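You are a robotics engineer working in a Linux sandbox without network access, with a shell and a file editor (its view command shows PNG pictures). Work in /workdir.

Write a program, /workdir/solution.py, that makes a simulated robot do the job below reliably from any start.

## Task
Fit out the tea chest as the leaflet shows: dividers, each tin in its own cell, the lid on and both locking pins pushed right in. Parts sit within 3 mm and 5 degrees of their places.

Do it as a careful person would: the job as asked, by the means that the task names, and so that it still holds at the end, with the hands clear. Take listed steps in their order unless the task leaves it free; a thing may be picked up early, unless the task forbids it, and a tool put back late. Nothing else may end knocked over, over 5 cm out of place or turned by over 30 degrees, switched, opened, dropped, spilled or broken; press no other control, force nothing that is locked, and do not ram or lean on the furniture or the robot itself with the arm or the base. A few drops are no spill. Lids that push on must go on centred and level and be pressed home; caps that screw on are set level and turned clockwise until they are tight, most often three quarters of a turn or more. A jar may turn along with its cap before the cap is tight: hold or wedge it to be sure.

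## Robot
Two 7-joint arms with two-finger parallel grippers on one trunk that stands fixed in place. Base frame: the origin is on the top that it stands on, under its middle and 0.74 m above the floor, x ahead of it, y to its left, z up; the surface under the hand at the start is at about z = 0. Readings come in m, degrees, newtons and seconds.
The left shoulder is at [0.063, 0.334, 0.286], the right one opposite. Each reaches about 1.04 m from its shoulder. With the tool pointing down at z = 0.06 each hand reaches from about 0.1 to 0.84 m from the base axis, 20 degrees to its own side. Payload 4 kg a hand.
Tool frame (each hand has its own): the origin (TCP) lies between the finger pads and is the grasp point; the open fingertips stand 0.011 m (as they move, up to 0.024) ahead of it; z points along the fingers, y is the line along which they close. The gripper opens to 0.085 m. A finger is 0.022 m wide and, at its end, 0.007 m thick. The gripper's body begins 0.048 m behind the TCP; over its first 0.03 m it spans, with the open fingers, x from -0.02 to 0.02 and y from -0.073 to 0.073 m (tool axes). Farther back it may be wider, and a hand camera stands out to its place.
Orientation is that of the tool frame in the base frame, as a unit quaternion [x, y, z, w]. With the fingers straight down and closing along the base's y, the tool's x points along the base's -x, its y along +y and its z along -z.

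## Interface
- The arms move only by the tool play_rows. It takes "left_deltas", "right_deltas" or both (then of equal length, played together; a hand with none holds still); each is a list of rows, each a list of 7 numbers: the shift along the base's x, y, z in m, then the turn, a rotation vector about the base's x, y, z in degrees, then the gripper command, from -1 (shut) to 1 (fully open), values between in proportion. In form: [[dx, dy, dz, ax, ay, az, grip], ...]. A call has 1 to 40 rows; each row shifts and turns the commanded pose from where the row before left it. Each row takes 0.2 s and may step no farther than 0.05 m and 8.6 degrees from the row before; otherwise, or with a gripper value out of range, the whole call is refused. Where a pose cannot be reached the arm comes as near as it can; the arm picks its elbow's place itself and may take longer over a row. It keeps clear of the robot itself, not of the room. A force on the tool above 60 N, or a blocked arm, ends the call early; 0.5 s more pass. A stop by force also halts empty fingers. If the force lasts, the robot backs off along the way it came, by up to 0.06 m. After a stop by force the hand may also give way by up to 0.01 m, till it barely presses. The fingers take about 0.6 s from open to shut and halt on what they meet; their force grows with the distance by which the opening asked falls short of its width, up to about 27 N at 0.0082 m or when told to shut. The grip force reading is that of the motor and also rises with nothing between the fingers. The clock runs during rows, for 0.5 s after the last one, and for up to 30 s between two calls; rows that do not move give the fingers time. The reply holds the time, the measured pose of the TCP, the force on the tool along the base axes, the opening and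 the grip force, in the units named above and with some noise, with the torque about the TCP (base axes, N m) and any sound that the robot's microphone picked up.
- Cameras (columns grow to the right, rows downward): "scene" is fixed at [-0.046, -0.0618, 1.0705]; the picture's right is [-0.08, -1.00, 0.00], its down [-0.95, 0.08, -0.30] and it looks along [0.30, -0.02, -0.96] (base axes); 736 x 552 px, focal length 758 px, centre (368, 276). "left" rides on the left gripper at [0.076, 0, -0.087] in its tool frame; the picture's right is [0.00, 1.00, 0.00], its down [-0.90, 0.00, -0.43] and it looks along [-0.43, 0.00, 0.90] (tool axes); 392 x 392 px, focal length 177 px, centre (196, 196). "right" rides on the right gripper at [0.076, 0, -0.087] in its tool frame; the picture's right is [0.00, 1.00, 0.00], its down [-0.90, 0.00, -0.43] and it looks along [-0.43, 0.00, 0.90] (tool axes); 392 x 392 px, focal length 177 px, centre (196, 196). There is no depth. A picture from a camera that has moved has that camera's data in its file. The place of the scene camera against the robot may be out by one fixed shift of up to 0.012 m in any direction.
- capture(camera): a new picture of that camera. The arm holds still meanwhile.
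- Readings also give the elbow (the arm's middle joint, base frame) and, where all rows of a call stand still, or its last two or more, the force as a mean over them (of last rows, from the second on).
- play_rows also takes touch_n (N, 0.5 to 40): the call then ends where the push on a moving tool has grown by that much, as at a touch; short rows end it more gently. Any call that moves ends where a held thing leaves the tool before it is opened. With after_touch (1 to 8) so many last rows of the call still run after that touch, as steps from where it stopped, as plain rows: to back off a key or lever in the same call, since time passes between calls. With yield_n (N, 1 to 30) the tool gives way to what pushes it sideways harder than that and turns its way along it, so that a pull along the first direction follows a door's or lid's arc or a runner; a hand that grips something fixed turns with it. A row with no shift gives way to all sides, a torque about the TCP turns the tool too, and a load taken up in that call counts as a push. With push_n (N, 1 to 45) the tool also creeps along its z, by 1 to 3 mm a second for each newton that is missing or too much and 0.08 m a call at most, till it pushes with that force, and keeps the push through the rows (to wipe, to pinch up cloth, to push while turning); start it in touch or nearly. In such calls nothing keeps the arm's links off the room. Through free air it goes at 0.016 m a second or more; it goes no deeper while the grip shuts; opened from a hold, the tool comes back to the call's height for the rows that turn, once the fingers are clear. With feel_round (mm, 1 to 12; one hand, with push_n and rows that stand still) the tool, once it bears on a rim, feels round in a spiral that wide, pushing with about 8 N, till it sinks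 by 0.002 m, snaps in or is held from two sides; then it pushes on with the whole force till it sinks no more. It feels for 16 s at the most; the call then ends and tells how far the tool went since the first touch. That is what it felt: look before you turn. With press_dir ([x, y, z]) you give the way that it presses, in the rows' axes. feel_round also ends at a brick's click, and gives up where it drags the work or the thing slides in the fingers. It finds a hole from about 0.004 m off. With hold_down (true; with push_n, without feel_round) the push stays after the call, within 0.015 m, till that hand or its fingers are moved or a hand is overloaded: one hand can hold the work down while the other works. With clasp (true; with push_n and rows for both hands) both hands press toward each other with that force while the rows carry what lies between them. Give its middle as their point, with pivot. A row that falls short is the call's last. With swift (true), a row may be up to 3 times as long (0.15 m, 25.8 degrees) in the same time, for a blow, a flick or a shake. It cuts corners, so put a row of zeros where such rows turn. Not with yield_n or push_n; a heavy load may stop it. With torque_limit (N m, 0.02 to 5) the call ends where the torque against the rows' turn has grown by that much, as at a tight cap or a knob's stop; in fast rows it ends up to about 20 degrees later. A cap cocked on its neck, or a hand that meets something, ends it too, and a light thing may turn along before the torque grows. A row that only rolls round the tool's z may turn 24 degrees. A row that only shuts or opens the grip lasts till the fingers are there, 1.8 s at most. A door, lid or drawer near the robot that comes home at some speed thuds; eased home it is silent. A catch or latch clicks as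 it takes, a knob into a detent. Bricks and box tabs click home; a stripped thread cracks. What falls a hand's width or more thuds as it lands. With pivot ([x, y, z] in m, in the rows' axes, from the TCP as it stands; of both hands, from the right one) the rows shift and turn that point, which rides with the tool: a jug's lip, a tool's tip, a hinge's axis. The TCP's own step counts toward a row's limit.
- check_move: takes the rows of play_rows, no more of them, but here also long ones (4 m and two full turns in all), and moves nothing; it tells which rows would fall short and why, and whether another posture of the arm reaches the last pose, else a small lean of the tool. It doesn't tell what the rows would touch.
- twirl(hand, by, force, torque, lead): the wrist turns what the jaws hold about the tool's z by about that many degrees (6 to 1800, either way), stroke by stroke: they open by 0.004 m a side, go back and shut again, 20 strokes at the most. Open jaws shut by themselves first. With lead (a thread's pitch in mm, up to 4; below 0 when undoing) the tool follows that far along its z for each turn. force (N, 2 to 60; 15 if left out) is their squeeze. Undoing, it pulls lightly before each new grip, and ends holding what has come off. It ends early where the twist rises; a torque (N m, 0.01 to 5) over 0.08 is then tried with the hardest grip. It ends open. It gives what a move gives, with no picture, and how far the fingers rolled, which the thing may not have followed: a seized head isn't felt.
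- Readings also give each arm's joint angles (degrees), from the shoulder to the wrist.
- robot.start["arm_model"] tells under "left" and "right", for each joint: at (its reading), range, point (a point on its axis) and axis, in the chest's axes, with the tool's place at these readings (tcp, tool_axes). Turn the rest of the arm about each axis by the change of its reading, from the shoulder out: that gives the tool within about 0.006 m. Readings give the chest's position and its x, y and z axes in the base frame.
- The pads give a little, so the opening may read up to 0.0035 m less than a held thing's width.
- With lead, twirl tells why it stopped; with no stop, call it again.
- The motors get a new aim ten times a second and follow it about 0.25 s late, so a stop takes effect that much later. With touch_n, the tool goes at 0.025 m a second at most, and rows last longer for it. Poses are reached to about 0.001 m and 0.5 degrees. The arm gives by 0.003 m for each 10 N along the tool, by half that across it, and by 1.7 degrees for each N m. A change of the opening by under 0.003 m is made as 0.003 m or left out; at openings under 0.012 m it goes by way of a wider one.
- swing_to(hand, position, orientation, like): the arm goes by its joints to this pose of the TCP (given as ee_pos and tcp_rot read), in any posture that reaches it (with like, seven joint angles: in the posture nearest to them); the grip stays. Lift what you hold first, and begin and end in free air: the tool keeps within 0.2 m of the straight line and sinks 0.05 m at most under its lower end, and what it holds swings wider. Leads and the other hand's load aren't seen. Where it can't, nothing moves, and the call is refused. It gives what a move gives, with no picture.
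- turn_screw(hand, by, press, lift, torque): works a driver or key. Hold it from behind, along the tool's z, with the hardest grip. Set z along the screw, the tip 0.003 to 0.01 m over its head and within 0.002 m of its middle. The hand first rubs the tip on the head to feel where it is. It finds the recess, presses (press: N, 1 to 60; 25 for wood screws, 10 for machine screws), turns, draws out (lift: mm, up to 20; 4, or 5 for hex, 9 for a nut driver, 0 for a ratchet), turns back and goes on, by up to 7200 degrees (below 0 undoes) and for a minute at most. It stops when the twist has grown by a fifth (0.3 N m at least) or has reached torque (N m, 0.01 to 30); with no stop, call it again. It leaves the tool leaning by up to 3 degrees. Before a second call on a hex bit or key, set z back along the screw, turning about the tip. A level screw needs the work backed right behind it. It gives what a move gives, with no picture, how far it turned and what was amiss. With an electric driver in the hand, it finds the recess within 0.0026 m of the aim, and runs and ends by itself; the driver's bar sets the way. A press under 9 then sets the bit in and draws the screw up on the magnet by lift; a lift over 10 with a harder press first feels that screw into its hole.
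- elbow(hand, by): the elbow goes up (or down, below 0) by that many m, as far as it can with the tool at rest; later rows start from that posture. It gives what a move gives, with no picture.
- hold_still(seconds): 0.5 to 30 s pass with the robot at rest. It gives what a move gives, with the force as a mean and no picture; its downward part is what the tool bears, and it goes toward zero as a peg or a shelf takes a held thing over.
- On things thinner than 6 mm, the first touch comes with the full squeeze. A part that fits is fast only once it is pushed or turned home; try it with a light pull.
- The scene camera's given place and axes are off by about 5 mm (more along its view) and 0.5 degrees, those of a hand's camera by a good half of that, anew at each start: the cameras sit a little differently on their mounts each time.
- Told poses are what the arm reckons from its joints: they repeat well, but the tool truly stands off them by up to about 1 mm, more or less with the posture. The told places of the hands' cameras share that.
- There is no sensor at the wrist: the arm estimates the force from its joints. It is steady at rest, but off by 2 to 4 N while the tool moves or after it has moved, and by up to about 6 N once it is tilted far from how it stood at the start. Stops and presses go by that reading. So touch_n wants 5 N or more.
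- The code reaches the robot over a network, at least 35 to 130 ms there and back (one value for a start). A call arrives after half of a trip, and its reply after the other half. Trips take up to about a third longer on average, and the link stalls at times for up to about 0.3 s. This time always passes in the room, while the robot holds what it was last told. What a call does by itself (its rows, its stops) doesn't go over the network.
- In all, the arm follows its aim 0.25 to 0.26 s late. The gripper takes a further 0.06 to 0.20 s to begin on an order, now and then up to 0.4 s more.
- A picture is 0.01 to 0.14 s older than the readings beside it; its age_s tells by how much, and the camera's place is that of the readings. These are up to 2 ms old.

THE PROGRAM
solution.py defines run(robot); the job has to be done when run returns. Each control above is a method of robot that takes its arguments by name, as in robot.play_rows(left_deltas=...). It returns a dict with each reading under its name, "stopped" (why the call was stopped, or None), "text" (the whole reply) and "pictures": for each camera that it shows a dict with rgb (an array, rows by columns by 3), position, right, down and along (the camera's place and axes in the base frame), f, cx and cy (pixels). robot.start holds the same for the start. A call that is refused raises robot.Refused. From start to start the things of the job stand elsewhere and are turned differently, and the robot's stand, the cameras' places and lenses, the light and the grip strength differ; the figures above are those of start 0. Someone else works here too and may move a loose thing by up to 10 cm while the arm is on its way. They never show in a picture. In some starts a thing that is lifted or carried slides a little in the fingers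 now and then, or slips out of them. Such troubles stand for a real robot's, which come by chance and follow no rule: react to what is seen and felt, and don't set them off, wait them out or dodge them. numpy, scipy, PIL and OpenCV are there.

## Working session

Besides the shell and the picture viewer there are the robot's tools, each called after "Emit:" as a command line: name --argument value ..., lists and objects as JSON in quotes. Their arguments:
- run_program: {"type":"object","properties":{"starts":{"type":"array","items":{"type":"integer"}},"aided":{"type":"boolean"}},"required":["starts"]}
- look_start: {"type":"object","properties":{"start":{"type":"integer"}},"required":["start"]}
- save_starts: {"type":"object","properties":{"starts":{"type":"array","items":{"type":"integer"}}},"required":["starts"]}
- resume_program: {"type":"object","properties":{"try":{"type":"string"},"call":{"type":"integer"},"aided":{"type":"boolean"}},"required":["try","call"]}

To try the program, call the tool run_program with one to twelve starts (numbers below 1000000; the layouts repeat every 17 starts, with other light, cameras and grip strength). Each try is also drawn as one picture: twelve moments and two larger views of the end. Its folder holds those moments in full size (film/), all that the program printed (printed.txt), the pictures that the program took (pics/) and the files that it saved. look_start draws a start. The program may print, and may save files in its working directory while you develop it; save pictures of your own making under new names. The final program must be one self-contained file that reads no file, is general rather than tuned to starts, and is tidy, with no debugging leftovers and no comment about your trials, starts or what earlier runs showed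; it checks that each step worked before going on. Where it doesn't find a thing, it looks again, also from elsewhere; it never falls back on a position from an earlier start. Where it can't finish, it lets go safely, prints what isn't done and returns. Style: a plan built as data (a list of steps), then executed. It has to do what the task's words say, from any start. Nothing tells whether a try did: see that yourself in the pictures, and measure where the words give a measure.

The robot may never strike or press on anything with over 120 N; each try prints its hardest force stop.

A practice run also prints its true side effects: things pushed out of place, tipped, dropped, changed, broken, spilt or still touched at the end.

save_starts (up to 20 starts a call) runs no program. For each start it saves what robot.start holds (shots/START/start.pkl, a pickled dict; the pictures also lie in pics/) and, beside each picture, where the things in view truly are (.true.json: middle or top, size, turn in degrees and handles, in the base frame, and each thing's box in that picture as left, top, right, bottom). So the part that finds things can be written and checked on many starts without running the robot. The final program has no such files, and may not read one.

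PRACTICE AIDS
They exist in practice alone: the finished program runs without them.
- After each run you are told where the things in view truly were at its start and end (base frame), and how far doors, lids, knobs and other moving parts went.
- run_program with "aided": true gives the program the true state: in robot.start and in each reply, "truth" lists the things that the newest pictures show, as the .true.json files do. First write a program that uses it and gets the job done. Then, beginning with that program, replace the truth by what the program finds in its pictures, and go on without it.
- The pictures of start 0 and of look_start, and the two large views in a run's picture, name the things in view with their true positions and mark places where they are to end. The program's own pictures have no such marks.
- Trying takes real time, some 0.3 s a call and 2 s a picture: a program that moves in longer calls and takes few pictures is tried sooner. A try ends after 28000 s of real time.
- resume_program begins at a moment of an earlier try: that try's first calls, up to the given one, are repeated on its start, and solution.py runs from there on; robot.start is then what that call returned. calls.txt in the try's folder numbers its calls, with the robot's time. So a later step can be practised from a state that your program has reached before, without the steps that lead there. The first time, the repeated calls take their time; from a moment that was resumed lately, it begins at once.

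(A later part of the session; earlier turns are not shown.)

```bash
cd /workdir; cat src/e_kin.py src/f_arm.py src/g_parts.py
```

```text
# ---------------------------------------------------------------- kinematics

def spin(axis, angles):
    """Rotation matrices about one axis, for an array of angles in radians."""
    K = np.cross(np.eye(3), axis)
    a = np.asarray(angles)[..., None, None]
    return np.eye(3) + np.sin(a) * K + (1 - np.cos(a)) * (K @ K)


def euler_zyz(R, sign):
    return np.stack([np.arctan2(sign * R[..., 1, 2], sign * R[..., 0, 2]),
                     sign * np.arccos(np.clip(R[..., 2, 2], -1, 1)),
                     np.arctan2(sign * R[..., 2, 1], -sign * R[..., 2, 0])], -1)


class Chain:
    """Forward and inverse kinematics of one arm. Joint angles are in degrees."""

    def __init__(self, model, origin):
        self.limits = np.array(model["range"], float)
        self.axes = unit(model["axis"])
        self.points = np.array(model["point"]) + origin
        rotation = Rotation.from_matrix(np.array(model["tool_axes"]).T).as_matrix()
        self.tool = pose(np.array(model["tcp"]) + origin, rotation)
        self.tool, self.points, self.axes = self.forward(-np.array(model["at"]))
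        self.signs = np.sign(self.axes[:, 1] + self.axes[:, 2])
        self.shoulder = np.r_[self.points[0, :2], self.points[1, 2]]
        self.upper, self.fore = np.diff(self.points[[1, 3, 5], 2])
        self.hand = self.tool[2, 3] - self.points[5, 2]

    def forward(self, q):
        """The tool's pose and each joint's point and axis, for any array of postures."""
        q = np.radians(q)
        R = np.broadcast_to(np.eye(3), q.shape[:-1] + (3, 3))
        t = np.zeros(q.shape[:-1] + (3,))
        points, axes = [], []
        for j in range(7):
            points.append(R @ self.points[j] + t)
            axes.append(R @ self.axes[j])
            R = R @ spin(self.axes[j], q[..., j])
            t = points[-1] - R @ self.points[j]
        T = np.zeros(q.shape[:-1] + (4, 4))
        T[..., :3, :3] = R @ self.tool[:3, :3]
        T[..., :3, 3] = R @ self.tool[:3, 3] + t
        T[..., 3, 3] = 1
        return T, np.stack(points, -2), np.stack(axes, -2)

    def settle(self, q, T, steps=4):
        """The postures nearest to q that reach the poses T, and the distance left."""
        for _ in range(steps):
            now, points, axes = self.forward(q)
            D = T[..., :3, :3] @ np.swapaxes(now[..., :3, :3], -1, -2)
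            angle = 0.5 * (D[..., [2, 0, 1], [1, 2, 0]] - D[..., [1, 2, 0], [2, 0, 1]])
            error = np.concatenate([T[..., :3, 3] - now[..., :3, 3], 0.3 * angle], -1)
            Jt = np.concatenate([np.cross(axes, now[..., None, :3, 3] - points), 0.3 * axes], -1)
            gram = np.swapaxes(Jt, -1, -2) @ Jt + 1e-4 * np.eye(6)
            q = q + np.degrees(Jt @ np.linalg.solve(gram, error[..., None]))[..., 0]
        return q, np.linalg.norm(error, axis=-1)

    def postures(self, T, swivels):
        """Postures for the poses T: one for each elbow swivel and shoulder branch."""
        T = T[..., None, :, :]
        span = T[..., :3, 3] - self.hand * T[..., :3, 2] - self.shoulder
        d = np.clip(np.linalg.norm(span, axis=-1, keepdims=True), 0.15, self.upper + self.fore - 0.002)
        n = unit(span)
        along = (self.upper ** 2 - self.fore ** 2 + d ** 2) / (2 * d)
        up = unit(EZ - n * n[..., 2:])
        psi = np.radians(swivels)[:, None]
        elbow = along * n + np.sqrt(self.upper ** 2 - along ** 2) * (np.cos(psi) * up + np.sin(psi) * np.cross(n, up))
        z, fore = unit(elbow), unit(d * n - elbow)
        y = unit(np.cross(z, fore))
        upper = np.stack([np.cross(y, z), y, z], -1)
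        bend = np.arccos(np.clip((z * fore).sum(-1), -1, 1))
        wrist = np.swapaxes(upper @ spin(EY, bend), -1, -2) @ T[..., :3, :3] @ self.tool[:3, :3].T
        q = np.concatenate([np.concatenate([euler_zyz(upper, s), bend[..., None], euler_zyz(wrist, 1)], -1)
                            for s in (1, -1)], -2)
        return np.degrees(q) * self.signs

    def slack(self, q):
        """Degrees left to the nearest joint limit."""
        return np.minimum(q - self.limits[:, 0], self.limits[:, 1] - q).min(-1)


# ---------------------------------------------------------------- moving one arm

SWIVELS = np.array([0.0, 15, -15, 30, -30, 48, -48])
JOINT_WEIGHTS = np.array([1.0, 1.0, 0.7, 0.7, 0.4, 0.4, 0.25])
PARKED = np.array([0.0, -12, 0, 50, 0, 62, 0])
CLUTTER_TOP, CRUISE = 0.09, 0.106
LINK_RADII = np.array([0.05, 0.05, 0.05, 0.07, 0.048, 0.045, 0.045, 0.062])


class Slipped(Setback):
    """The held part has left the fingers."""


class Arm:
    """One arm: its readings, its plain moves and its routes past the obstacles."""

    def __init__(self, robot, name, readings):
        self.robot, self.name, self.readings = robot, name, readings
        self.chain = Chain(robot.start["arm_model"][name], np.array(robot.start["chest position"]))
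        self.side = np.sign(self.chain.shoulder[1])
        self.aim, self.opening = self.T, FULL_GAP
        self.load, self.least_gap = None, 0.0
        shoulder = self.chain.shoulder
        self.column = [capsule(shoulder * (1, 1, 0), shoulder, 0.05), capsule(shoulder - 0.03 * EZ, shoulder, 0.07)]

    def read(self, key):
        return np.array(self.readings[f"{self.name}_{key}"], float)

    @property
    def q(self):
        return self.read("joint angles")

    @property
    def T(self):
        return pose(self.read("ee_pos"), Rotation.from_quat(self.read("tcp_rot")).as_matrix())

    @property
    def gap(self):
        return float(self.read("finger_gap"))

    @property
    def parked(self):
        return np.r_[(PARKED * self.chain.signs)[:6], self.q[6]]

    def links(self, q):
        points = self.chain.forward(q)[1]
        return self.column + [capsule(points[1], points[3], 0.06), capsule(points[3], points[5], 0.055)]

    def body(self, q, gap=FULL_GAP):
        """The whole arm in a posture, as an obstacle for the other one."""
        return self.links(q) + moved(self.chain.forward(q)[0], PALM + finger_boxes(gap))

    def balls(self):
        """The hand with what it holds, in the tool frame."""
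        balls = hand_balls(self.gap)
        return balls if self.load is None else np.vstack([balls, self.load])

    # ---- plain moves

    def call(self, control, **arguments):
        reply = getattr(self.robot, control)(**arguments)
        self.readings.update({key: value for key, value in reply.items() if key.startswith(HANDS)})
        self.aim, stopped = self.T, reply["stopped"]
        if self.load is not None and (self.gap < self.least_gap or "left the tool" in (stopped or "")):
            self.load = None
            raise Slipped("it slipped out of the fingers")
        return stopped

    def rows(self, shift, rotation, step, sway):
        count = int(max(2, np.ceil(np.linalg.norm(shift) / step), np.ceil(np.linalg.norm(rotation) / 5)))
        k = np.arange(count + 1)[:, None]
        path = k / count * shift
        if sway:
            round_line = np.c_[np.cos(k * np.pi / 4), np.sin(k * np.pi / 4)] @ aimed(shift)[:, :2].T
            path += sway * np.minimum(1, np.minimum(k, count - k) / 3) * round_line
        rest = [*(np.array(rotation) / count), 2 * self.opening / FULL_GAP - 1]
        return [[float(value) for value in (*row, *rest)] for row in np.diff(path, axis=0)]

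    def shift(self, shift, rotation=(0, 0, 0), step=0.02, sway=0.0, **guards):
        """A move by so much, straight or swaying round its line. Returns why it was stopped, if it was.

        The tool comes to rest a little off its aim each time, so the aim is reckoned over several moves.
        """
        turned = Rotation.from_rotvec(rotation, degrees=True).as_matrix() @ self.aim[:3, :3]
        expected, rows = pose(self.aim[:3, 3] + shift, turned), self.rows(shift, rotation, step, sway)
        for i in range(0, len(rows), 40):
            stopped = self.call("play_rows", **{f"{self.name}_deltas": rows[i:i + 40]}, **guards)
            if stopped:
                return stopped
        length, angle = apart(expected, self.T)
        if length < 1.5 * MM and angle < 1:
            self.aim = expected @ twist(0.45 * untwist(inv(expected) @ self.T))
        return None

    def move(self, T, **guards):
        rotation = Rotation.from_matrix(T[:3, :3] @ self.aim[:3, :3].T).as_rotvec(degrees=True)
        return self.shift(T[:3, 3] - self.aim[:3, 3], rotation, **guards)

    def go(self, T, **guards):
        """A straight move through what should be free air, repeated until the tool is there."""
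        for _ in range(3):
            if self.move(T, **guards):
                raise Setback(f"the {self.name} hand met something")
            length, angle = apart(self.aim, T)
            if length < 0.45 * MM and angle < 0.25:
                return
        if length > 2 * MM or angle > 1.5:
            raise Setback(f"the {self.name} hand fell short of its aim")

    def rise(self):
        """Lifts the hand straight up until it is over everything on the table."""
        height = CRUISE - lowest(self.T, self.balls())
        if height > 2 * MM:
            self.shift(height * EZ)

    def set_gap(self, gap):
        self.opening = float(np.clip(gap, 0, FULL_GAP))
        self.shift(np.zeros(3))

    def swing(self, q, splits=2):
        """Goes to a posture by the joints, in halves if the way is long or refused. False if that fails too."""
        T, halfway = self.chain.forward(q)[0], (self.q + q) / 2
        if np.abs(q - self.q)[:6].max() > 65:
            return self.swing(halfway, splits) and self.swing(q, splits)
        try:
            stopped = self.call("swing_to", hand=self.name, position=T[:3, 3].tolist(),
                                orientation=Rotation.from_matrix(T[:3, :3]).as_quat().tolist(), like=q.tolist())
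        except self.robot.Refused:
            return splits > 0 and self.swing(halfway, splits - 1) and self.swing(q, splits - 1)
        if stopped:
            raise Setback(f"the {self.name} arm was stopped on its way")
        return np.abs(q - self.q).max() < 30

    # ---- postures and routes

    def link_room(self, q, walls):
        """The clearance of the upper arm and the forearm."""
        points = self.chain.forward(q)[1]
        shoulder, elbow, wrist = (points[..., j, None, :] for j in (1, 3, 5))
        t = np.array([0.25, 0.5, 0.75, 1.0])[:, None]
        fore = elbow + t * (wrist - elbow)
        centres = np.concatenate([shoulder + t * (elbow - shoulder), fore], -2)
        return np.minimum(clearance(centres, LINK_RADII, walls), clearance(fore, LINK_RADII[4:], self.column))

    def postures(self, tracks, walls):
        """For each track of poses, the best posture at its first pose and how awkward the track is.

        The elbow keeps its swivel along a track. A track that cannot be followed costs infinity.
        """
        tracks = np.asarray(tracks)
        q = self.chain.postures(tracks, SWIVELS)
        span = np.linalg.norm(tracks[..., :3, 3] - self.chain.hand * tracks[..., :3, 2] - self.chain.shoulder, axis=-1)
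        slack = self.chain.slack(q).min(1)
        fit = (slack > 4) & (np.abs(q[..., 2]) < 125).all(1) & (np.abs(np.diff(q, axis=1)) < 70).all((1, 3))
        stretch = self.chain.upper + self.chain.fore - span.max(1)[:, None]
        fit &= stretch > 0.012
        room = np.zeros(fit.shape)
        if fit.any():
            room[fit] = self.link_room(np.swapaxes(q, 1, 2)[fit], walls).min(1)
        wrist_slack = 175 - np.abs(q[..., 6]).max(1)
        cost = (np.maximum(0, 16 - slack) / 12 + np.maximum(0, 30 - wrist_slack) / 30 + (0.04 - room) * 30
                + np.tile(np.abs(SWIVELS), 2) / 60 + np.abs(q[:, 0, :, 2]) / 150
                + np.maximum(0, 15 - q[..., 5].min(1)) / 20 + np.maximum(0, 0.03 - stretch) * 60)
        cost = np.where(fit & (room > 0.012), cost, np.inf)
        best, each = cost.argmin(1), np.arange(len(tracks))
        return q[each, 0, best], cost[each, best]

    def effort(self, q, start=None):
        return np.linalg.norm((q - (self.q if start is None else start)) * JOINT_WEIGHTS, axis=-1) / 100

    def room(self, q, walls, things):
        """The clearance of the whole arm in each of some postures."""
        hand = room_for(self.chain.forward(q)[0], self.balls(), walls + things + self.column, 0.025)
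        return np.minimum(hand, self.link_room(q, walls))

    def waypoints(self, ends):
        """Postures by way of which one end may be reached from the other."""
        T = self.chain.forward(ends)[0]
        inward = unit((self.chain.shoulder + (0.35, -0.1 * self.side, 0) - T[:, :3, 3]) * (1, 1, 0))
        postures = []
        for height, pull in ((0.03, 0), (0.07, 0.02), (0.12, 0.06), (0.2, 0.12)):
            high = self.chain.settle(ends, pose(height * EZ + pull * inward) @ T, 8)[0]
            middle = high.mean(0)
            postures += [*high, self.chain.settle(middle, raised(self.chain.forward(middle)[0], height), 8)[0]]
        for (lean, bend), swing in product(((10, 90), (-15, 115), (-12, 50)), (0, 0.5, 1)):
            ready = np.array([0, lean, 0, bend, 0, 80, 0]) * self.chain.signs
            postures += [np.r_[swing * end[0], ready[1:6], end[6]] for end in ends]
        chance = np.random.default_rng(0)
        between = ends[0] + chance.uniform(size=(40, 1)) * (ends[1] - ends[0])
        postures = np.vstack([postures, between + chance.normal(0, 22, between.shape)])
        return postures[self.chain.slack(postures) > 2]

    def route(self, goal, walls, things):
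        """The shortest chain of postures that leads to the goal with room to spare, or None."""
        ends = np.array([self.q, goal])
        vias = self.waypoints(ends)
        stops = np.vstack([ends, vias[self.room(vias, walls, things) > 0.018]])
        needs = np.minimum(0.012, self.room(stops, walls, things) - 2 * MM)
        lengths, clear = self.effort(stops[:, None], stops) + 0.15, set()
        for _ in range(150):
            onward, path = dijkstra(lengths, indices=1, return_predecessors=True)[1], [0]
            if onward[0] < 0:
                break
            while path[-1] != 1:
                path.append(onward[path[-1]])
            for a, b in sorted(set(zip(path, path[1:])) - clear):
                count = 3 + int(np.abs((stops[b] - stops[a]) * np.maximum(JOINT_WEIGHTS, 0.5)).max() / 2)
                if self.room(np.linspace(stops[a], stops[b], count), walls, things).min() < needs[[a, b]].min():
                    lengths[a, b] = lengths[b, a] = np.inf
                    break
                clear.add((a, b))
            else:
                return stops[path[1:]]
        return None

    def travel(self, goal, walls, things):
        """Swings to a posture. False where there is no route or the robot refuses it."""
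        stops = self.route(goal, walls, things)
        return stops is not None and all(self.swing(q) for q in stops)


# ---------------------------------------------------------------- the parts and the plan

class Grip(NamedTuple):
    T: np.ndarray  # the tool in the part's frame
    width: float
    cost: float
    by_feel: bool  # the fingertips first feel for what the part lies on
    give: float  # how much less than the width the shut fingers may read


def pinches(tip, closing, approach, width, cost=0.0, by_feel=False, give=3.6):
    """The tool, either way round, with the ends of its pads on both sides of a point. All in mm."""
    place = np.multiply(tip, MM) - approach * fingertip(width * MM)
    return [Grip(pose(place, np.array([np.cross(y, approach), y, approach]).T), width * MM, cost, by_feel, give * MM)
            for y in (closing, -closing)]


def leaning(closing, angle):
    return turn(closing, angle) @ -EZ


def end_grips(x):
    """Grips that leave a divider's middle free: across its edges from either side, and by its faces."""
    across = [pinches((x * end, 2.3 * side, 0), EZ, side * EY, 40, 0, True) for end, side in product((1, -1), (1, -1))]
    faces = [pinches((x * end, 0, z), EY, leaning(EY, angle), 4.6, 0.5) for end in (1, -1)
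             for z, angles in ((6, range(-60, 61, 30)), (-6, (120, 150, -150, -120))) for angle in angles]
    return [grip for pair in across + faces for grip in pair]


TIN_GRIPS = [grip for closing, width in ((EX, 47), (EY, 37)) for angle in range(-180, 180, 15)
             for height, cost in ((21.5, 0.5), (17.5, 0), (6, 0), (-6, 0), (-17.5, 0.2))
             if abs(angle) < 35 and height > 10 or abs(angle) > 20 and height < 20
             for grip in pinches((0, 0, height), closing, leaning(closing, angle), width, cost)]
TIN_GRIPS += [grip for approach in (turn(EZ, angle) @ EX for angle in range(0, 360, 15))
              for grip in pinches(0 * approach, EZ, approach, 63, 0.5)]
DIVIDER_GRIPS = [grip for angle in range(-45, 46, 15) for height, cost in ((4, 0), (9, 0.5))
                 for grip in pinches((0, 0, height), EY, leaning(EY, angle), 4.6, cost)]
LID_GRIPS = [grip for closing in (turn(EZ, yaw) @ EY for yaw in range(0, 180, 30)) for angle in (0, 15, -15)
             for grip in pinches((0, 0, 54), closing, leaning(closing, angle), 26, abs(angle) / 15)]
PIN_GRIPS = [grip._replace(cost=angle / 10 + 3 * (grip.T[0, 0] < 0)) for angle in (0, 10)
             for grip in pinches((13.5, 0, -2.5), EY, leaning(EY, angle), 12, by_feel=True)]


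class Kind(NamedTuple):
    """How one kind of part is found and fitted. Directions and poses are in its own frame."""
    shape: Shape
    heights: tuple  # at which its middle is sought
    lookalikes: np.ndarray  # poses that a first fit may have mistaken for the right one
    freedom: np.ndarray = LOOSE
    seated_freedom: np.ndarray = LOOSE
    slack: float = 4  # a smaller tilt than this is taken for none
    face: np.ndarray = 0 * EY  # the normal of a face that should not be seen edge-on
    way_up: Callable = None  # from a pose and sights; below zero if the part lies the other way up
    rival: Shape = None  # another part of the same colour
    holder: list = []  # the rack or cradle that it comes in
    racked_height: float = 0.0  # at which it is taken to stand upright unless the pictures clearly speak against it
    grips: list = []
    passing_grips: list = []  # from which the other hand can take it over
    openings: tuple = (18 * MM, 9 * MM)  # how much wider than the part the fingers come to it
    blind_strokes: int = 0  # how many are tried before the other camera measures the part in the fingers
    way_out: np.ndarray = EZ
    stroke: float = 0.06  # from outside its place to home
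    mouth: tuple = (0.05, 0.036)  # how far short of home it may catch, in stages
    sways: tuple = (0, 0, 0.8 * MM, 1.2 * MM, 1.6 * MM)  # through that stretch, stroke by stroke
    inside: float = 0.013  # this near to home it cannot have caught on the way in
    firm: float = 16  # newtons that press it home
    push_point: tuple = (0, 0, 0)  # for the shut fingertips, in mm


QUARTER_TURNS = pose(R=[LEVEL, turn(EZ, 90)])
THE_CHEST = Kind(CHEST, (0.035,), QUARTER_TURNS, FLAT)
LONG = Kind(LONG_DIVIDER, (0.006, 0.022, 0.04), pose(np.outer(np.arange(-70, 71, 10) * MM, EX)), face=EY,
            way_up=lambda T, sights: notches(LONG_SLOTS, T, sights) + 0.25 * T[2, 2], rival=SHORT_DIVIDER,
            holder=[block((35 * end, -23, -29), (47 * end, 23, -8)) for end in (1, -1)],
            racked_height=0.029, grips=DIVIDER_GRIPS, passing_grips=end_grips(55), push_point=(0, 0, 20))
SHORT = LONG._replace(shape=SHORT_DIVIDER, rival=LONG_DIVIDER, passing_grips=end_grips(52),
                      way_up=lambda T, sights: notches(SHORT_SLOTS, T, sights) + 0.25 * T[2, 2])
TEA_TIN = Kind(TIN, (0.025, 0.044, 0.062, 0.071), QUARTER_TURNS,
               way_up=lambda T, sights: lettering(T, sights) + 0.1 * T[2, 2], grips=TIN_GRIPS, blind_strokes=1,
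               push_point=(0, 0, TIN_HALF[2]))
THE_LID = Kind(LID, (0.04,), QUARTER_TURNS, slack=2, grips=LID_GRIPS, openings=(26 * MM,), stroke=0.04,
               mouth=(0.02, 0.01), inside=0.006, push_point=(0, 0, KNOB_TOP))
LOCKING_PIN = Kind(PIN, (0.006, 0.018), pose([0 * EX, PIN_HEAD * MM * EX], [LEVEL, HALF_TURN]), ON_ITS_SIDE,
                   IN_ITS_HOLE, 14, holder=[block((2, -12, -19), (13, 12, -7))], grips=PIN_GRIPS, openings=(7 * MM,),
                   blind_strokes=3, way_out=EX, stroke=0.018, mouth=(13.5 * MM, 7.5 * MM, 1.5 * MM),
                   sways=(0.8 * MM, 1.2 * MM, 1.6 * MM), inside=3.5 * MM, firm=10, push_point=(PIN_HEAD + 11, 0, -7))

Step = namedtuple("Step", "name kind colour place")


def in_chest(x, y, z, yaw):
    """A pose in the chest's frame, from mm: x runs from the brass plate to the back, y to the left."""
    return pose(np.multiply((x, y, z), MM), turn(EZ, yaw))


def tin_step(colour, x, y):
    return Step(f"{colour} tin", TEA_TIN, colour, in_chest(x, y, CHEST_FLOOR + TIN_HALF[2], 90))


# In the leaflet's order. The outer tins of a row go in first, which leaves room for the fingers.
PLAN = [
    Step("back long divider", LONG, "maple", in_chest(22.5, 0, CHEST_FLOOR + 20, 90)),
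    Step("front long divider", LONG, "maple", in_chest(-22.5, 0, CHEST_FLOOR + 20, 90)),
    Step("left short divider", SHORT, "maple", in_chest(0, 27.5, CHEST_FLOOR + 20, 0)),
    Step("right short divider", SHORT, "maple", in_chest(0, -27.5, CHEST_FLOOR + 20, 0)),
    tin_step("red", 45, 55), tin_step("yellow", 45, -55), tin_step("blue", 45, 0),
    tin_step("green", 0, 55), tin_step("orange", 0, -55), tin_step("black", 0, 0),
    tin_step("purple", -45, 55), tin_step("pink", -45, -55), tin_step("white", -45, 0),
    Step("lid", THE_LID, "walnut", in_chest(0, 0, LID_SEAT, 0)),
    Step("left pin", LOCKING_PIN, "ivory", in_chest(0, LID_HALF[1], LID_SEAT + HOLE_HEIGHT, 90)),
    Step("right pin", LOCKING_PIN, "ivory", in_chest(0, -LID_HALF[1], LID_SEAT + HOLE_HEIGHT, -90)),
]
# The pins fit loosely, so work on one may shake the other out.
LOOK_AGAIN = ["left pin", "right pin"]


class Part:
    """A thing of the job and where it is believed to be: on the table, in a hand or in the chest."""

    def __init__(self, step):
        self.name, self.kind, self.colour, self.place = step
        self.shape = self.kind.shape
        self.carrier, self.local = None, None
        self.handled = False  # once it has been lifted it may have fallen on top of something
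        self.decoys = []  # places at which it was sought in vain

    @property
    def T(self):
        return self.local if self.carrier is None else self.carrier.T @ self.local

    @property
    def middle(self):
        return apply(self.T, self.shape.middle)

    @property
    def boxes(self):
        return [] if self.local is None else moved(self.T, self.shape.solids)

    def believe(self, T, carrier=None):
        self.carrier, self.local = carrier, T if carrier is None else inv(carrier.T) @ T
```

```bash
cd /workdir; cat src/h_bench.py
```

```text
# ---------------------------------------------------------------- looking at the bench

# What the hands keep out of, in mm from the chest: two walls, the leaflet and the corner with the cruet stand.
FURNITURE = [block((400, -900, -100), (600, 900, 1500)), block((-900, -800, -100), (900, -595, 1500)),
             Box(pose((0.285, 0.03, 0.133), turn(EY, 36)), np.array([0.012, 0.23, 0.175])),
             block((215, -570, 0), (400, -250, 32)), block((240, -480, 0), (335, -335, 90))]
# Where nothing is sought or put down: round the cruet stand and off the table's edges.
OUT_OF_BOUNDS = [block((192, -570, 0), (400, -250, 30)),
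                 block((-1500, -900, -100), (-385, 1500, 0)), block((-1500, 590, -100), (900, 1500, 0))]
WORK_AREA = np.array([(-0.37, -0.57), (0.33, 0.58)])
CLUTTER = block((-2, -2, -1), (2, 2, CLUTTER_TOP), 1)
MAT_TOP = 9 * MM
PLATE = patch(14, [(-78.5, z) for z in (16, 19, 22)], -EY)[:, :3] @ turn(EZ, 90)

BEARINGS = np.array([EZ] + [turn(EZ, azimuth) @ turn(EY, slant) @ EZ for slant in (18, 35, 50, 65)
                            for azimuth in range(0, 360, 30)])
SPOTS = np.array([(0, -0.25), (0.4, -0.2), (-0.4, -0.2), (0, -0.55), (0, 0.05)])
SPOT_COSTS = np.array([0, 0.3, 0.3, 0.3, 0.3])
CAMERA_TURNS = np.array([[[aimed(-bearing) @ turn(EZ, roll) @ aimed([*spot, 1]).T for roll in range(0, 360, 30)]
                          for spot in SPOTS] for bearing in BEARINGS])


def degrees_from(direction):
    return np.degrees(np.arccos(np.clip(BEARINGS @ unit(direction), -1, 1)))


def unlike(views, point):
    """A cost for each bearing that is close to one of these views."""
    return sum((np.maximum(0, 48 - degrees_from(view.bearing(point))) / 8 for view in views), np.zeros(len(BEARINGS)))


def edge_on(part, views):
    """A cost for each bearing that shows a flat part by its edge, or by the same face as one of these views."""
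    normal = part.T[:3, :3] @ part.kind.face
    facing = BEARINGS @ normal
    shown = [facing * (view.bearing(part.middle) @ normal) > 0 for view in views]
    return 8 * np.maximum(0, 0.4 - np.abs(facing)) + 2 * np.sum(shown, 0)


def doubt(points, decoys):
    """Halves the credit of each point for every time that a closer look found nothing there."""
    return 0.5 ** sum(np.linalg.norm((points - decoy)[..., :2], axis=-1) < 0.03 for decoy in decoys)


def grid(lo, hi, step):
    x, y = np.meshgrid(*(np.arange(a, b, step) for a, b in zip(lo, hi)))
    return np.c_[x.ravel(), y.ravel(), np.zeros(x.size)]


class Bench:
    """The arms, their cameras and what they have seen."""

    def __init__(self, robot):
        self.robot = robot
        readings = {key: value for key, value in robot.start.items() if key.startswith(HANDS)}
        self.arms = [Arm(robot, name, readings) for name in HANDS]
        self.cameras = {arm: Camera(inv(arm.T) @ told_pose(robot.start["pictures"][arm.name])) for arm in self.arms}
        self.chest = Part(Step("chest", THE_CHEST, "walnut", np.eye(4)))
        self.parts = [Part(step) for step in PLAN]
        self.lid = next(part for part in self.parts if part.kind is THE_LID)
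        self.furniture = [block((450, -900, 0), (900, 900, 280))]
        self.backdrop, self.fixtures = [], []
        self.area = np.array([(0.0, -0.6), (0.6, 0.6)])
        self.flat = np.zeros((0, 3))
        self.surveys = 0

    def other(self, arm):
        return self.arms[1 - self.arms.index(arm)]

    def by_distance(self, point):
        return sorted(self.arms, key=lambda arm: abs(arm.chain.shoulder[1] - point[1]))

    def things(self, *left_out):
        return [box for part in [self.chest, *self.parts] if part not in left_out for box in part.boxes]

    def walls(self, arm, parked=False):
        """All that an arm's links must miss; the other arm counts as it stands, or as parked."""
        other = self.other(arm)
        return self.furniture + MAST + other.body(other.parked if parked else other.q, other.gap)

    # ---- getting about

    def travel(self, arm, q):
        held = [part for part in self.parts if part.carrier is arm]
        return arm.travel(q, self.walls(arm), self.things(*held) + [CLUTTER])

    def park(self, arm):
        if np.abs(arm.q - arm.parked).max() < 8:
            return
        arm.rise()
        for _ in range(3):
            if self.travel(arm, arm.parked):
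                return
            arm.shift(0.05 * unit(EZ - arm.T[:3, 2]))
        raise Setback(f"the {arm.name} arm finds no way out")

    def capture(self, arm):
        picture = self.robot.capture(camera=arm.name)["pictures"][arm.name]
        other = self.other(arm)
        blockers = self.backdrop + MAST + other.body(other.q, other.gap) + arm.links(arm.q)
        return View(picture, self.cameras[arm], arm.T, arm.gap, blockers)

    def look(self, arm, point, reach, costs, subject=None, spot_costs=SPOT_COSTS):
        """Pictures a point from about so far, along the cheapest clear bearing. None if the arm cannot."""
        if arm.opening < FULL_GAP:
            arm.rise()
            arm.set_gap(FULL_GAP)
        walls, things = self.walls(arm), self.things(subject)
        eyes = point + np.multiply.outer(reach * np.array([1, 1.3]), BEARINGS)
        marks = point + np.vstack([np.zeros(3), CORNERS[1::2] * 12 * MM])
        marks = np.broadcast_to(marks[:, None, None], (len(marks), *eyes.shape))
        costs = costs + 5 * hidden(marks, eyes, walls + arm.column + things).mean(0) + np.array([[0], [0.8]])
        poses = pose(eyes[:, :, None, None], CAMERA_TURNS) @ inv(self.cameras[arm].mount)
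        costs = (costs[..., None, None] + spot_costs[:, None]).repeat(poses.shape[3], -1).ravel()
        poses = poses.reshape(-1, 4, 4)
        costs = costs + tilt(poses) / 45 + apart(arm.T, poses)[1] / 250
        costs[lowest(poses, arm.balls()[::4]) < CRUISE] = np.inf
        order = np.argsort(costs)[:np.isfinite(costs).sum()]
        for batch in np.array_split(order, 1 + len(order) // 250)[:8]:
            q, awkward = arm.postures(poses[batch, None], walls)
            total = costs[batch] + awkward + arm.effort(q)
            clear = (i for i in np.argsort(total)[:np.isfinite(total).sum()]
                     if room_for(poses[batch[i]], arm.balls(), walls + things + arm.column) > 0.018)
            for i in islice(clear, 4):
                if self.travel(arm, arm.chain.settle(q[i], poses[batch[i]])[0]):
                    return self.capture(arm)
        return None

    def screened(self, part, reach):
        """A cost for each bearing from which other things hide some of a part."""
        box, eyes = part.boxes[0], part.middle + reach * BEARINGS
        corners = np.broadcast_to(apply(box.T, 0.9 * CORNERS * box.half)[:, None], (len(CORNERS), *eyes.shape))
        return 4 * hidden(corners, eyes, self.things(part)).mean(0)

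    def look_with_either(self, arms, point, reach, costs, subject=None):
        for arm in arms:
            self.park(self.other(arm))
            view = self.look(arm, point, reach, costs, subject)
            if view:
                return view
        raise Setback("neither camera can get a view")

    # ---- telling things in pictures

    def sights(self, part, views):
        return [Sight(view, part.colour, self.things(part)) for view in views]

    def seeds(self, part, sights, area, count, decoys):
        """The likeliest places of a part's middle, each with the height of what it would lie on."""
        girth = part.shape.girth
        ground = grid(*area, np.clip(0.6 * girth, 4 * MM, 15 * MM))
        if part.handled:
            tops = [Box(holder.T, np.array([0.1, 0.115, 1])) for holder in (self.chest, self.lid) if holder.boxes]
            ground = np.vstack([ground, ground[least_distance(tops, ground) < 0] + 0.052 * EZ])
        points = np.vstack([ground + height * EZ for height in part.kind.heights])
        free = least_distance(self.things(part) + self.backdrop + MAST, points) > min(0.7 * girth, 0.012)
        points = np.c_[points, np.tile(ground[:, 2], len(part.kind.heights))][free]
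        if part.colour == "white":
            scores = votes(sights, [dark_print(sight) for sight in sights], points[:, :3], 0.6 * girth)
        else:
            scores = votes(sights, [sight.likeness for sight in sights], points[:, :3], girth)
        return peaks(points, scores * doubt(points[:, :3], decoys), max(1.7 * girth, 0.02), count)

    def merit(self, part, found, sights):
        """How well a fit is borne out by its edges, its colour and its print."""
        merit = found.support * np.sqrt(filled(part.shape, found.T, sights))
        if part.kind is TEA_TIN:
            merit *= min(1.0, (0.25 if part.colour == "white" else 0.6) + 2 * abs(lettering(found.T, sights)))
        return merit

    def refine(self, part, poses, sights):
        """The best fit that grows from some poses, or None if it is another part or clashes with one."""
        shape, kind = part.shape, part.kind
        stages = SEARCH[2:] if kind is LOCKING_PIN else SEARCH
        first = fit(shape, poses, sights, stages, kind.freedom)[0]
        poses = first.T @ kind.lookalikes
        found = max(first, fit(shape, poses, sights, SEARCH[2:], kind.freedom)[0], key=weight)
        if kind.rival and weight(fit(kind.rival, poses, sights, SEARCH[2:], kind.freedom)[0]) > weight(found):
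            return None
        if kind.racked_height:
            racked = fit(shape, scattered(levelled(found.T, kind.racked_height), 6 * MM), sights, SEARCH[2:], FLAT)[0]
            found = racked if weight(racked) > 0.7 * weight(found) else found
        T = found.T
        if kind.way_up and kind.way_up(T, sights) < 0:
            T = T @ pose(R=turn(EX, 180))
        if least_distance(self.things(part) + MAST, apply(T, shape.core)).min() < -1 * MM:
            return None
        return found._replace(T=settled(shape, T, kind.slack))

    def recognise(self, part, views, area, count, least, decoys=()):
        """Seeks a part in an area of the table. Its pose, or None if nothing has the least merit."""
        sights = self.sights(part, views)
        starts = [guesses(part.shape, seed, seed[3]) for seed in self.seeds(part, sights, area, count, decoys)]
        if part.boxes:
            starts.insert(0, np.vstack([part.T[None], guesses(part.shape, part.middle, 0.0)]))
        best = None
        for poses in starts:
            found = self.refine(part, poses, sights)
            if not found:
                continue
            enough = min(1.0, found.seen / (24000 * part.shape.girth))
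            merit = self.merit(part, found, sights) * enough * doubt(found.T[:3, 3], decoys)
            if merit > least:
                best, least = found.T, merit
            if best is not None and least > SURE:
                break
        return best

    def around(self, part):
        return np.clip(part.middle[:2] + [[-0.15], [0.15]], *self.area)

    def track(self, part, views, stages=POLISH):
        """Fits a part where it is believed to be. Returns the fit and its merit."""
        sights = self.sights(part, views)
        found = fit(part.shape, part.T, sights, stages, part.kind.freedom)[0]
        return found, self.merit(part, found, sights)

    # ---- the chest

    def find_chest(self):
        """Finds the chest from high up, and with it the furniture."""
        for arm in self.arms:
            x, _, z = arm.T[:3, 3]
            arm.shift(max(0, 0.36 - z) * EZ, step=0.04)
            arm.shift(min(0, 0.4 - x) * EX, step=0.04)
        views = [self.capture(arm) for arm in self.arms]
        for y in (0, 0.15, -0.15, 0.35, -0.35):
            point = np.array([0.27, y, 0.03])
            views = views[-3:] + [self.look_with_either(self.by_distance(point), point, 0.42, degrees_from(EZ) / 10)]
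            T = self.recognise(self.chest, views, self.area, 4, 0.2)
            if T is not None:
                break
        else:
            raise Setback("the chest is nowhere to be seen")
        self.chest.believe(levelled(nearest(T @ CHEST.symmetries, np.eye(4)), 0))
        origin = pose(self.chest.T[:3, 3])
        self.furniture, self.area = moved(origin, FURNITURE), WORK_AREA + origin[:2, 3]
        feet = [Box(pose(arm.chain.shoulder * (1, 1, 0)), np.array([0.06, 0.06, 0.004])) for arm in self.arms]
        self.backdrop = self.furniture + moved(origin, OUT_OF_BOUNDS) + feet

    def circle_chest(self, arm, start):
        """Views from all round the chest, which show it in different parts of the picture."""
        views = []
        for i, azimuth in enumerate(range(start, start + 360, 45)):
            bearing = turn(EZ, arm.side * azimuth) @ turn(EY, (18, 40)[i % 2]) @ EZ
            spot_costs = 2.0 * (np.arange(len(SPOTS)) != (1, 0, 2, 3)[i % 4])
            views.append(self.look(arm, self.chest.middle, 0.21, degrees_from(bearing) / 12, self.chest, spot_costs))
        return [view for view in views if view]

    def calibrate(self, arm):
        """Learns how a camera sits on its hand from views all round the chest, and finds the chest's front."""
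        for start in (0, 30, 60):
            self.cameras[arm].correction = np.eye(4)
            views = self.circle_chest(arm, start)
            if len(views) > 3:
                self.follow_chest(views[-2:])
                T, support = calibrate(self.cameras[arm], CHEST, self.chest.T, self.sights(self.chest, views))
                if support > 0.3:
                    break
        else:
            raise Setback("the views of the chest do not agree")
        ways = levelled(T, 0) @ CHEST.symmetries
        brass = [colour_share("brass", apply(T, PLATE), -T[:3, 0], views) for T in ways]
        self.chest.believe(ways[int(brass[1] > brass[0] + 0.4)])

    def follow_chest(self, views):
        """Brings the chest's place up to date, if these views show enough of it."""
        chest, lid = self.chest, self.lid
        shape, own = (SHUT_CHEST, [chest, lid]) if lid.carrier is chest else (CHEST, [chest])
        sights = [Sight(view, chest.colour, self.things(*own)) for view in views]
        found = fit(shape, chest.T, sights, SEARCH[3:], FLAT)[0]
        if found.seen < 150:
            return
        shifted = fit(shape, scattered(chest.T, 4 * MM), sights, SEARCH[3:], FLAT)[0]
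        if weight(shifted) > 1.25 * max(weight(found), 20):
            found = shifted
        if found.support < 0.2:
            turns = [turn(EZ, heading(chest.T) + yaw) for yaw in range(-45, 46, 15)]
            others = self.things(chest, *[part for part in self.parts if part.carrier is chest])
            found = fit(shape, pose(grid(*self.around(chest), 0.025)[:, None], turns),
                        [Sight(view, chest.colour, others) for view in views], SEARCH, FLAT)[0]
        if found.support > 0.2:
            chest.believe(levelled(found.T, 0))

    # ---- the loose parts

    def survey(self, wanted=None):
        """Looks over the whole table, each time from other places, and seeks every loose part anew."""
        (x0, y0), (x1, y1) = self.area
        first = not self.surveys
        bearing = turn(EZ, 130 * self.surveys) @ turn(EY, 25 * bool(self.surveys)) @ EZ
        self.surveys += 1
        views = []
        for arm in self.arms:
            self.park(self.other(arm))
            if first:
                self.calibrate(arm)
            for along, out in ((0.65, 0.2), (0.65, 0.62), (0.45, 0.75), (0.25, 0.62), (0.25, 0.2)):
                point = np.array([x0 + along * (x1 - x0), (y0 + y1 + arm.side * out * (y1 - y0)) / 2, 0.03])
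                views.append(self.look(arm, point, 0.31, degrees_from(bearing) / 15))
        views = [view for view in views if view]
        self.follow_chest(views)
        loose = {part: part.T for part in self.parts if part.carrier is None}
        for part in loose:
            part.believe(None)
        for part in sorted(loose, key=lambda part: (part.colour in ("white", "ivory"), -part.shape.girth)):
            count, least = (24, 0.06) if part is wanted else (14, 0.11)
            part.believe(loose[part])
            part.believe(self.recognise(part, views, self.area, count, least, part.decoys))
        self.flat = self.flat_spots(views)

    def take_stock(self):
        """Finds the chest and the parts, and notes the racks and cradles in which these stand."""
        self.find_chest()
        while self.surveys < 3 and not all(part.boxes for part in self.parts):
            self.survey()
        self.fixtures = [box for part in self.parts if part.boxes for box in moved(part.T, part.kind.holder)]

    def flat_spots(self, views):
        """Points with nothing but table, or nothing but mat, for some way round."""
        spots = []
        ring = np.array([turn(EZ, 40 * i) @ EX * 0.048 * (1 - i % 3 / 3) for i in range(27)])
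        for height in (0, MAT_TOP):
            points = grid(*self.area, 0.015) + height * EZ
            total, count = np.zeros((2, len(points), len(ring)))
            for view in views:
                uv, depth = view.project(points[:, None] + ring)
                shown = view.shows(uv, depth, view.depths(self.things()))
                suits = view.likeness("mat") if height else band(view.hsv[..., 1], -1, 0.17, 0.04)
                total, count = total + shown * lookup(suits, uv), count + shown
            spots.append(points[(total >= 0.55 * count).all(1) & ((count > 0).mean(1) > 0.7)])
        return np.vstack(spots)

    def locate(self, part):
        """Looks at a part from near by, until views from different sides agree. Returns those views."""
        views = []
        for _ in range(10):
            if not part.boxes:
                self.survey(part)
                views = []
                if not part.boxes:
                    raise Setback("it is nowhere to be seen")
            middle = part.middle
            reach = 0.15 + 0.7 * np.abs(part.shape.hull[:, :2]).max() + 0.02 * (part.kind is TEA_TIN)
            costs = unlike(views, middle) + edge_on(part, views[-1:]) + self.screened(part, reach)
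            if part.kind is TEA_TIN and len(views) > 1:
                costs += np.minimum(*(degrees_from(s * part.T[:3, 2]) for s in (1, -1))) / 20
            views = views[-2:] + [self.look_with_either(self.by_distance(middle), middle, reach, costs, part)]
            if len(views) < 2:
                continue
            T = self.recognise(part, views, self.around(part), 4, 0.15)
            if T is None:
                if len(views) > 2:
                    part.decoys.append(middle)
                    part.believe(None)
                continue
            part.believe(T)
            views = [view for view in views if self.bears_out(view, part)] if self.bears_out(views[-1], part) else []
            sure = part.kind is not TEA_TIN or lettering(T, self.sights(part, views)) > 0.12 or len(views) > 2
            if len(views) > 1 and sure and np.linalg.norm(part.middle - middle) < 0.04:
                self.refresh(part, views)
                return views
        raise Setback("no two views of it agree")

    def bears_out(self, view, part, if_hidden=False):
        found, merit = self.track(part, [view], POLISH[2:])
        if found.seen < 5000 * part.shape.girth and merit < 0.09:
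            return if_hidden
        shift = apply(found.T, part.shape.middle) - part.middle
        return merit > 0.09 and np.linalg.norm(np.cross(shift, view.bearing(part.middle))) < 4 * MM

    def refresh(self, subject, views):
        """Checks that the neighbours of a part still are where they were."""
        for part in self.parts:
            if part is subject or part.carrier or not part.boxes or np.linalg.norm(part.middle - subject.middle) > 0.2:
                continue
            found, merit = self.track(part, views)
            if merit < 0.13 and found.seen > 100:
                T = self.recognise(part, views, self.around(part), 3, 0.17)
                part.believe(part.T if T is None else T)
```

```bash
cd /workdir; cat src/i_choose.py
```

```text
# ---------------------------------------------------------------- choosing arm, grip and goal

# A target at home is in the chest's frame. With an onward move, the target is where the other hand takes over.
Move = namedtuple("Move", "cost arm grip opening target home drop onward", defaults=(0.0, None))
Option = namedtuple("Option", "cost q size", defaults=(np.inf, None, 0.0))
APPROACH = 0.04
LET_GO = 10 * MM
SELF_CLEARANCE = 9 * MM
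MEETING_POINTS = ((0.3, 0, 0.18), (0.36, 0, 0.22))


def to_cruise(T, balls, least=0.0):
    return raised(T, max(least, CRUISE - lowest(T, balls)))


def load_balls(part, held):
    """A part that is held at a pose, as balls in the tool frame."""
    return np.c_[apply(held, part.shape.hull[:, :3]), part.shape.hull[:, 3]]


def with_load(part, held, gap):
    return np.vstack([hand_balls(gap), load_balls(part, held)])


def pick_track(part, T, grip, opening):
    """Tool poses for a part at T: over it, just short of it, at it, and with it lifted."""
    grasp = T @ grip.T
    near = grasp @ pose(-APPROACH * EZ)
    return np.array([to_cruise(near, hand_balls(opening)), near, grasp,
                     to_cruise(grasp, with_load(part, inv(grip.T), grip.width), 0.06)])


def backing(T):
    """A tool pose and the one to which the hand backs away from it."""
    return T @ pose(np.outer([0, -0.06], EZ))


def way_out(part, target, home):
    return target[:3, :3] @ part.kind.way_out if home else EZ


def place_track(part, held, width, target, home):
    """Tool poses with a part in the hand: over its target, ready for the last stroke, and there."""
    goal = target @ inv(held)
    ready = pose(way_out(part, target, home) * part.kind.stroke) @ goal
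    return np.array([to_cruise(ready, with_load(part, held, width)), ready, goal])


def rough_grips(part):
    """Grips from above that suit a part's outline as it lies, whatever its faces. They serve to move it aside."""
    surface = apply(part.T, part.shape.edges.points)
    reach = np.abs(part.shape.hull[:, 0]).max()
    grips = []
    for along, yaw, lean in product((0, -0.6, 0.6) if reach > 0.04 else (0,), range(0, 180, 15), (0, 20, -20, 40, -40)):
        centre, closing = apply(part.T, part.shape.middle + along * reach * EX), turn(EZ, yaw) @ EY
        approach = leaning(closing, lean)
        x, y, z = np.array([np.cross(closing, approach), closing, approach]) @ (surface - centre).T / MM
        y, z = y[np.abs(x) < 11], z[np.abs(x) < 11]
        if len(y) and np.ptp(y) < 70:
            tip = centre / MM + closing * (y.min() + y.max()) / 2 + approach * min(z.max(), 8)
            for grip in pinches(tip, closing, approach, np.ptp(y), np.ptp(y) / 25 + abs(along), True, np.ptp(y) - 3):
                short = surface[:, 2].min() - lowest(grip.T, hand_balls(grip.width))
                grips.append(grip._replace(T=inv(part.T) @ raised(grip.T, max(0, short))))
    return grips


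def meeting_poses(giver, first, second):
    """Poses of a part in the air between the arms at which each of two grips leans toward its own arm."""
    sides = [(0, giver.side, 1), (0, -giver.side, 1)]
    R = Rotation.align_vectors(sides, [-first.T[:3, 2], -second.T[:3, 2]])[0].as_matrix()
    return [pose(point, turn(EZ, yaw) @ R) for point in MEETING_POINTS for yaw in (0, 30, -30)]


class Chooser:
    """Weighs the ways of taking one part as it lies now. Grips that have failed count against it."""

    def __init__(self, bench, part, failed=()):
        self.bench, self.part, self.failed = bench, part, failed
        self.walls = {arm: bench.walls(arm, parked=True) for arm in bench.arms}
        self.picks = {}

    @staticmethod
    def follow(arm, track, gap, walls):
        """How awkward a track is for an arm, and the posture to begin it in."""
        q, cost = arm.postures(track[None], walls)
        room = room_for(track, hand_balls(gap), walls + arm.column).min() if np.isfinite(cost[0]) else 0
        return Option(cost[0] + max(0, 0.02 - room) / 0.006, q[0]) if room > SELF_CLEARANCE else Option()

    def picking(self, arm, grip):
        """The option of taking the part so; its size is the opening to come with."""
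        key = arm, grip.T.tobytes()
        if key not in self.picks:
            option, grasp = self.weigh_pick(arm, grip), self.part.T @ grip.T
            again = [apart(grasp, tried) for used, tried in self.failed if used is arm]
            penalty = sum(1.8 if length < 0.008 and angle < 10 else 0.4 for length, angle in again)
            self.picks[key] = option._replace(cost=option.cost + penalty)
        return self.picks[key]

    def weigh_pick(self, arm, grip):
        part = self.part
        floor = min(MAT_TOP + MM, lowest(part.T, part.shape.hull) - 2.5 * MM if grip.by_feel else np.inf)
        if lowest(part.T @ grip.T, hand_balls(grip.width)) < floor:
            return Option()
        others = self.bench.things(*[other for other in self.bench.parts if other.name == part.name])
        things = others + part.boxes + self.bench.fixtures
        options = [Option()]
        for i, extra in enumerate(part.kind.openings):
            opening = min(grip.width + extra, FULL_GAP)
            track = pick_track(part, part.T, grip, opening)
            coming = room_for(track[2] @ pose(np.outer([0, -0.012, -0.025, -0.04], EZ)), hand_balls(opening), things)
            going = room_for(raised(track[2], np.array([0.015, 0.035])), hand_balls(grip.width), others)
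            room = min(coming.min(), going.min() + 3 * MM)
            if room > 2 * MM:
                cost, q, _ = self.follow(arm, track, opening, self.walls[arm])
                options.append(Option(cost + 0.3 * i + max(0, 7 * MM - room) / (3 * MM), q, opening))
                if room > 7 * MM:
                    break
        return min(options, key=lambda option: option.cost)

    def placing(self, arm, grip, target, home):
        """The option of setting the part down so; its size is how far above the goal the fingers have room to open."""
        part = self.part
        target = self.bench.chest.T @ target if home else target
        track = place_track(part, inv(grip.T), grip.width, target, home)
        if not home and not grip.by_feel and lowest(track[2], hand_balls(grip.width)) < MAT_TOP + MM:
            return Option()
        cost, q, _ = self.follow(arm, track, grip.width + LET_GO, self.walls[arm])
        if np.isfinite(cost):
            things = self.bench.things(part)
            for drop in np.arange(0, 23 if home and part.kind is TEA_TIN else 1, 2) * MM:
                poses = pose(np.outer(drop + np.array([0, 0.012, 0.03]), way_out(part, target, home))) @ track[2]
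                if all(room_for(poses, hand_balls(gap), things).min() > MM for gap in (grip.width + LET_GO, grip.width)):
                    return Option(cost + (drop > 0) + drop / (6 * MM), q, drop)
        return Option()

    def lean_costs(self, grips, targets, home):
        """What it costs that the fingers lean: for each grip as it is taken, and at each target."""
        tools = np.array([grip.T for grip in grips])
        taken = tilt(self.part.T @ tools)
        placed = tilt((self.bench.chest.T @ targets if home else targets)[None] @ tools[:, None])
        return (np.where(taken > 78, np.inf, [grip.cost for grip in grips] + (taken / 40) ** 2 + taken / 100),
                np.where(placed > (35 if home else 78), np.inf, (placed / (20 if home else 45)) ** 2 + placed / 100))

    def best(self, grips, targets, costs, home):
        """The cheapest move to any of the targets, or None."""
        if not (len(grips) and len(targets)):
            return None
        taken, placed = self.lean_costs(grips, targets, home)
        bounds, best = taken[:, None] + placed + costs, None
        for i, j in zip(*np.unravel_index(np.argsort(bounds, None)[:np.isfinite(bounds).sum()], bounds.shape)):
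            if best and bounds[i, j] + (0.8 if home else 2.0) > best.cost:
                break
            for arm in self.bench.arms:
                pick = self.picking(arm, grips[i])
                place = self.placing(arm, grips[i], targets[j], home) if np.isfinite(pick.cost) else Option()
                if np.isfinite(place.cost):
                    cost = bounds[i, j] + pick.cost + place.cost + 0.4 * arm.effort(place.q, pick.q)
                    if not best or cost < best.cost:
                        best = Move(cost, arm, grips[i], pick.size, targets[j], home, place.size)
        return best

    # ---- by way of the table

    def spare_spots(self):
        """Free flat spots that both arms reach well, the best first."""
        bench, part = self.bench, self.part
        room = least_distance(bench.things(part) + bench.fixtures + bench.backdrop + MAST, bench.flat + 0.02 * EZ)
        room -= np.abs(part.shape.hull[:, :2]).max()
        reach = np.array([np.linalg.norm((bench.flat - arm.chain.shoulder)[:, :2], axis=1) for arm in bench.arms])
        scores = 3 + 15 * np.minimum(room, 0.05) - 3 * np.abs(np.clip(reach, 0.34, 0.65) - reach).sum(0)
        return peaks(bench.flat, np.where((room > 0.012) & (bench.flat[:, 0] > 0.05), scores, 0), 0.08, 6)

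    def aside(self, grips, rests, most=np.inf):
        """The cheapest move to a spare spot, counting how hard it would be to take the part from there."""
        places = [pose(spot, turn(EZ, yaw)) @ rest
                  for spot in self.spare_spots() for yaw in range(0, 360, 45) for rest in rests]
        return self.best(grips, np.array(places), np.minimum([self.regrip_cost(T) for T in places], most), False)

    def regrip_cost(self, T):
        """The cost of taking the part from a pose, by a grip from which it can then be set upright."""
        part = copy(self.part)
        part.believe(T)
        later = Chooser(self.bench, part)
        grips = sorted(part.kind.grips, key=lambda grip: grip.cost)
        tools = np.array([grip.T for grip in grips])
        worst = np.maximum(tilt(T @ tools), tilt(tools))
        return min(later.picking(arm, grips[i]).cost for i in np.flatnonzero(worst < worst.min() + 1)[:2]
                   for arm in self.bench.arms)

    def upright_aside(self):
        return self.aside(self.part.kind.grips, self.part.shape.rests[:1])

    def lying_aside(self):
        shape = self.part.shape
        lying = [rest @ way for rest in shape.rests if abs(rest[2, 2]) < 0.01 for way in shape.symmetries]
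        return self.aside(self.part.kind.grips, lying) if self.part.kind is TEA_TIN else None

    def roughly_aside(self):
        part = self.part
        as_it_lies = pose(R=part.T[:3, :3])
        return self.aside(rough_grips(part), [raised(as_it_lies, -lowest(as_it_lies, part.shape.hull))], 3)

    # ---- by way of the other hand

    def by_handover(self, targets):
        """The cheapest way for one hand to take the part and offer it to the other, which fits it. Or None."""
        kind, moves = self.part.kind, []
        taken = self.lean_costs(kind.passing_grips, targets, True)[0]
        placed = self.lean_costs(kind.grips, targets, True)[1]
        for giver in self.bench.arms:
            taker, firsts, seconds = self.bench.other(giver), [], []
            for i in np.flatnonzero(np.isfinite(taken)):
                pick = self.picking(giver, kind.passing_grips[i])
                firsts.append(Move(taken[i] + pick.cost, giver, kind.passing_grips[i], pick.size, None, False))
            for i, j in np.argwhere(np.isfinite(placed)):
                grip = kind.grips[i]
                cost = grip.cost + placed[i, j] + self.placing(taker, grip, targets[j], True).cost
                seconds.append(Move(cost, taker, grip, grip.width + kind.openings[0], targets[j], True))
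            for first, second in product(*(sorted(some, key=lambda move: move.cost)[:4] for some in (firsts, seconds))):
                if np.isfinite(first.cost + second.cost):
                    moves += [first._replace(cost=self.meeting_cost(first, second, T), target=T, onward=second)
                              for T in meeting_poses(giver, first.grip, second.grip)]
        return min((move for move in moves if np.isfinite(move.cost)), key=lambda move: move.cost, default=None)

    def meeting_cost(self, first, second, T):
        giving = self.follow(first.arm, backing(T @ first.grip.T), first.opening, self.walls[first.arm])
        if not np.isfinite(giving.cost):
            return np.inf
        walls = self.bench.furniture + MAST + first.arm.body(giving.q, first.opening)
        taking = self.follow(second.arm, pick_track(self.part, T, second.grip, second.opening)[:3], second.opening, walls)
        return first.cost + giving.cost + taking.cost + second.cost

    def choose(self):
        """Straight into the chest if that is sound; else by a change of grip. None if no grip reaches it."""
        kind = self.part.kind
        targets = self.part.place @ kind.shape.symmetries
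        ways = [(0, lambda: self.best(kind.grips, targets, 0, True)),
                (3, lambda: self.by_handover(targets) if kind.passing_grips else self.upright_aside()),
                (7, self.lying_aside), (9, self.roughly_aside)]
        best, least = None, np.inf
        for detour, way in ways:
            move = way() if least > detour + 4.5 else None
            if move and move.cost + detour < least:
                best, least = move, move.cost + detour
        return best
```

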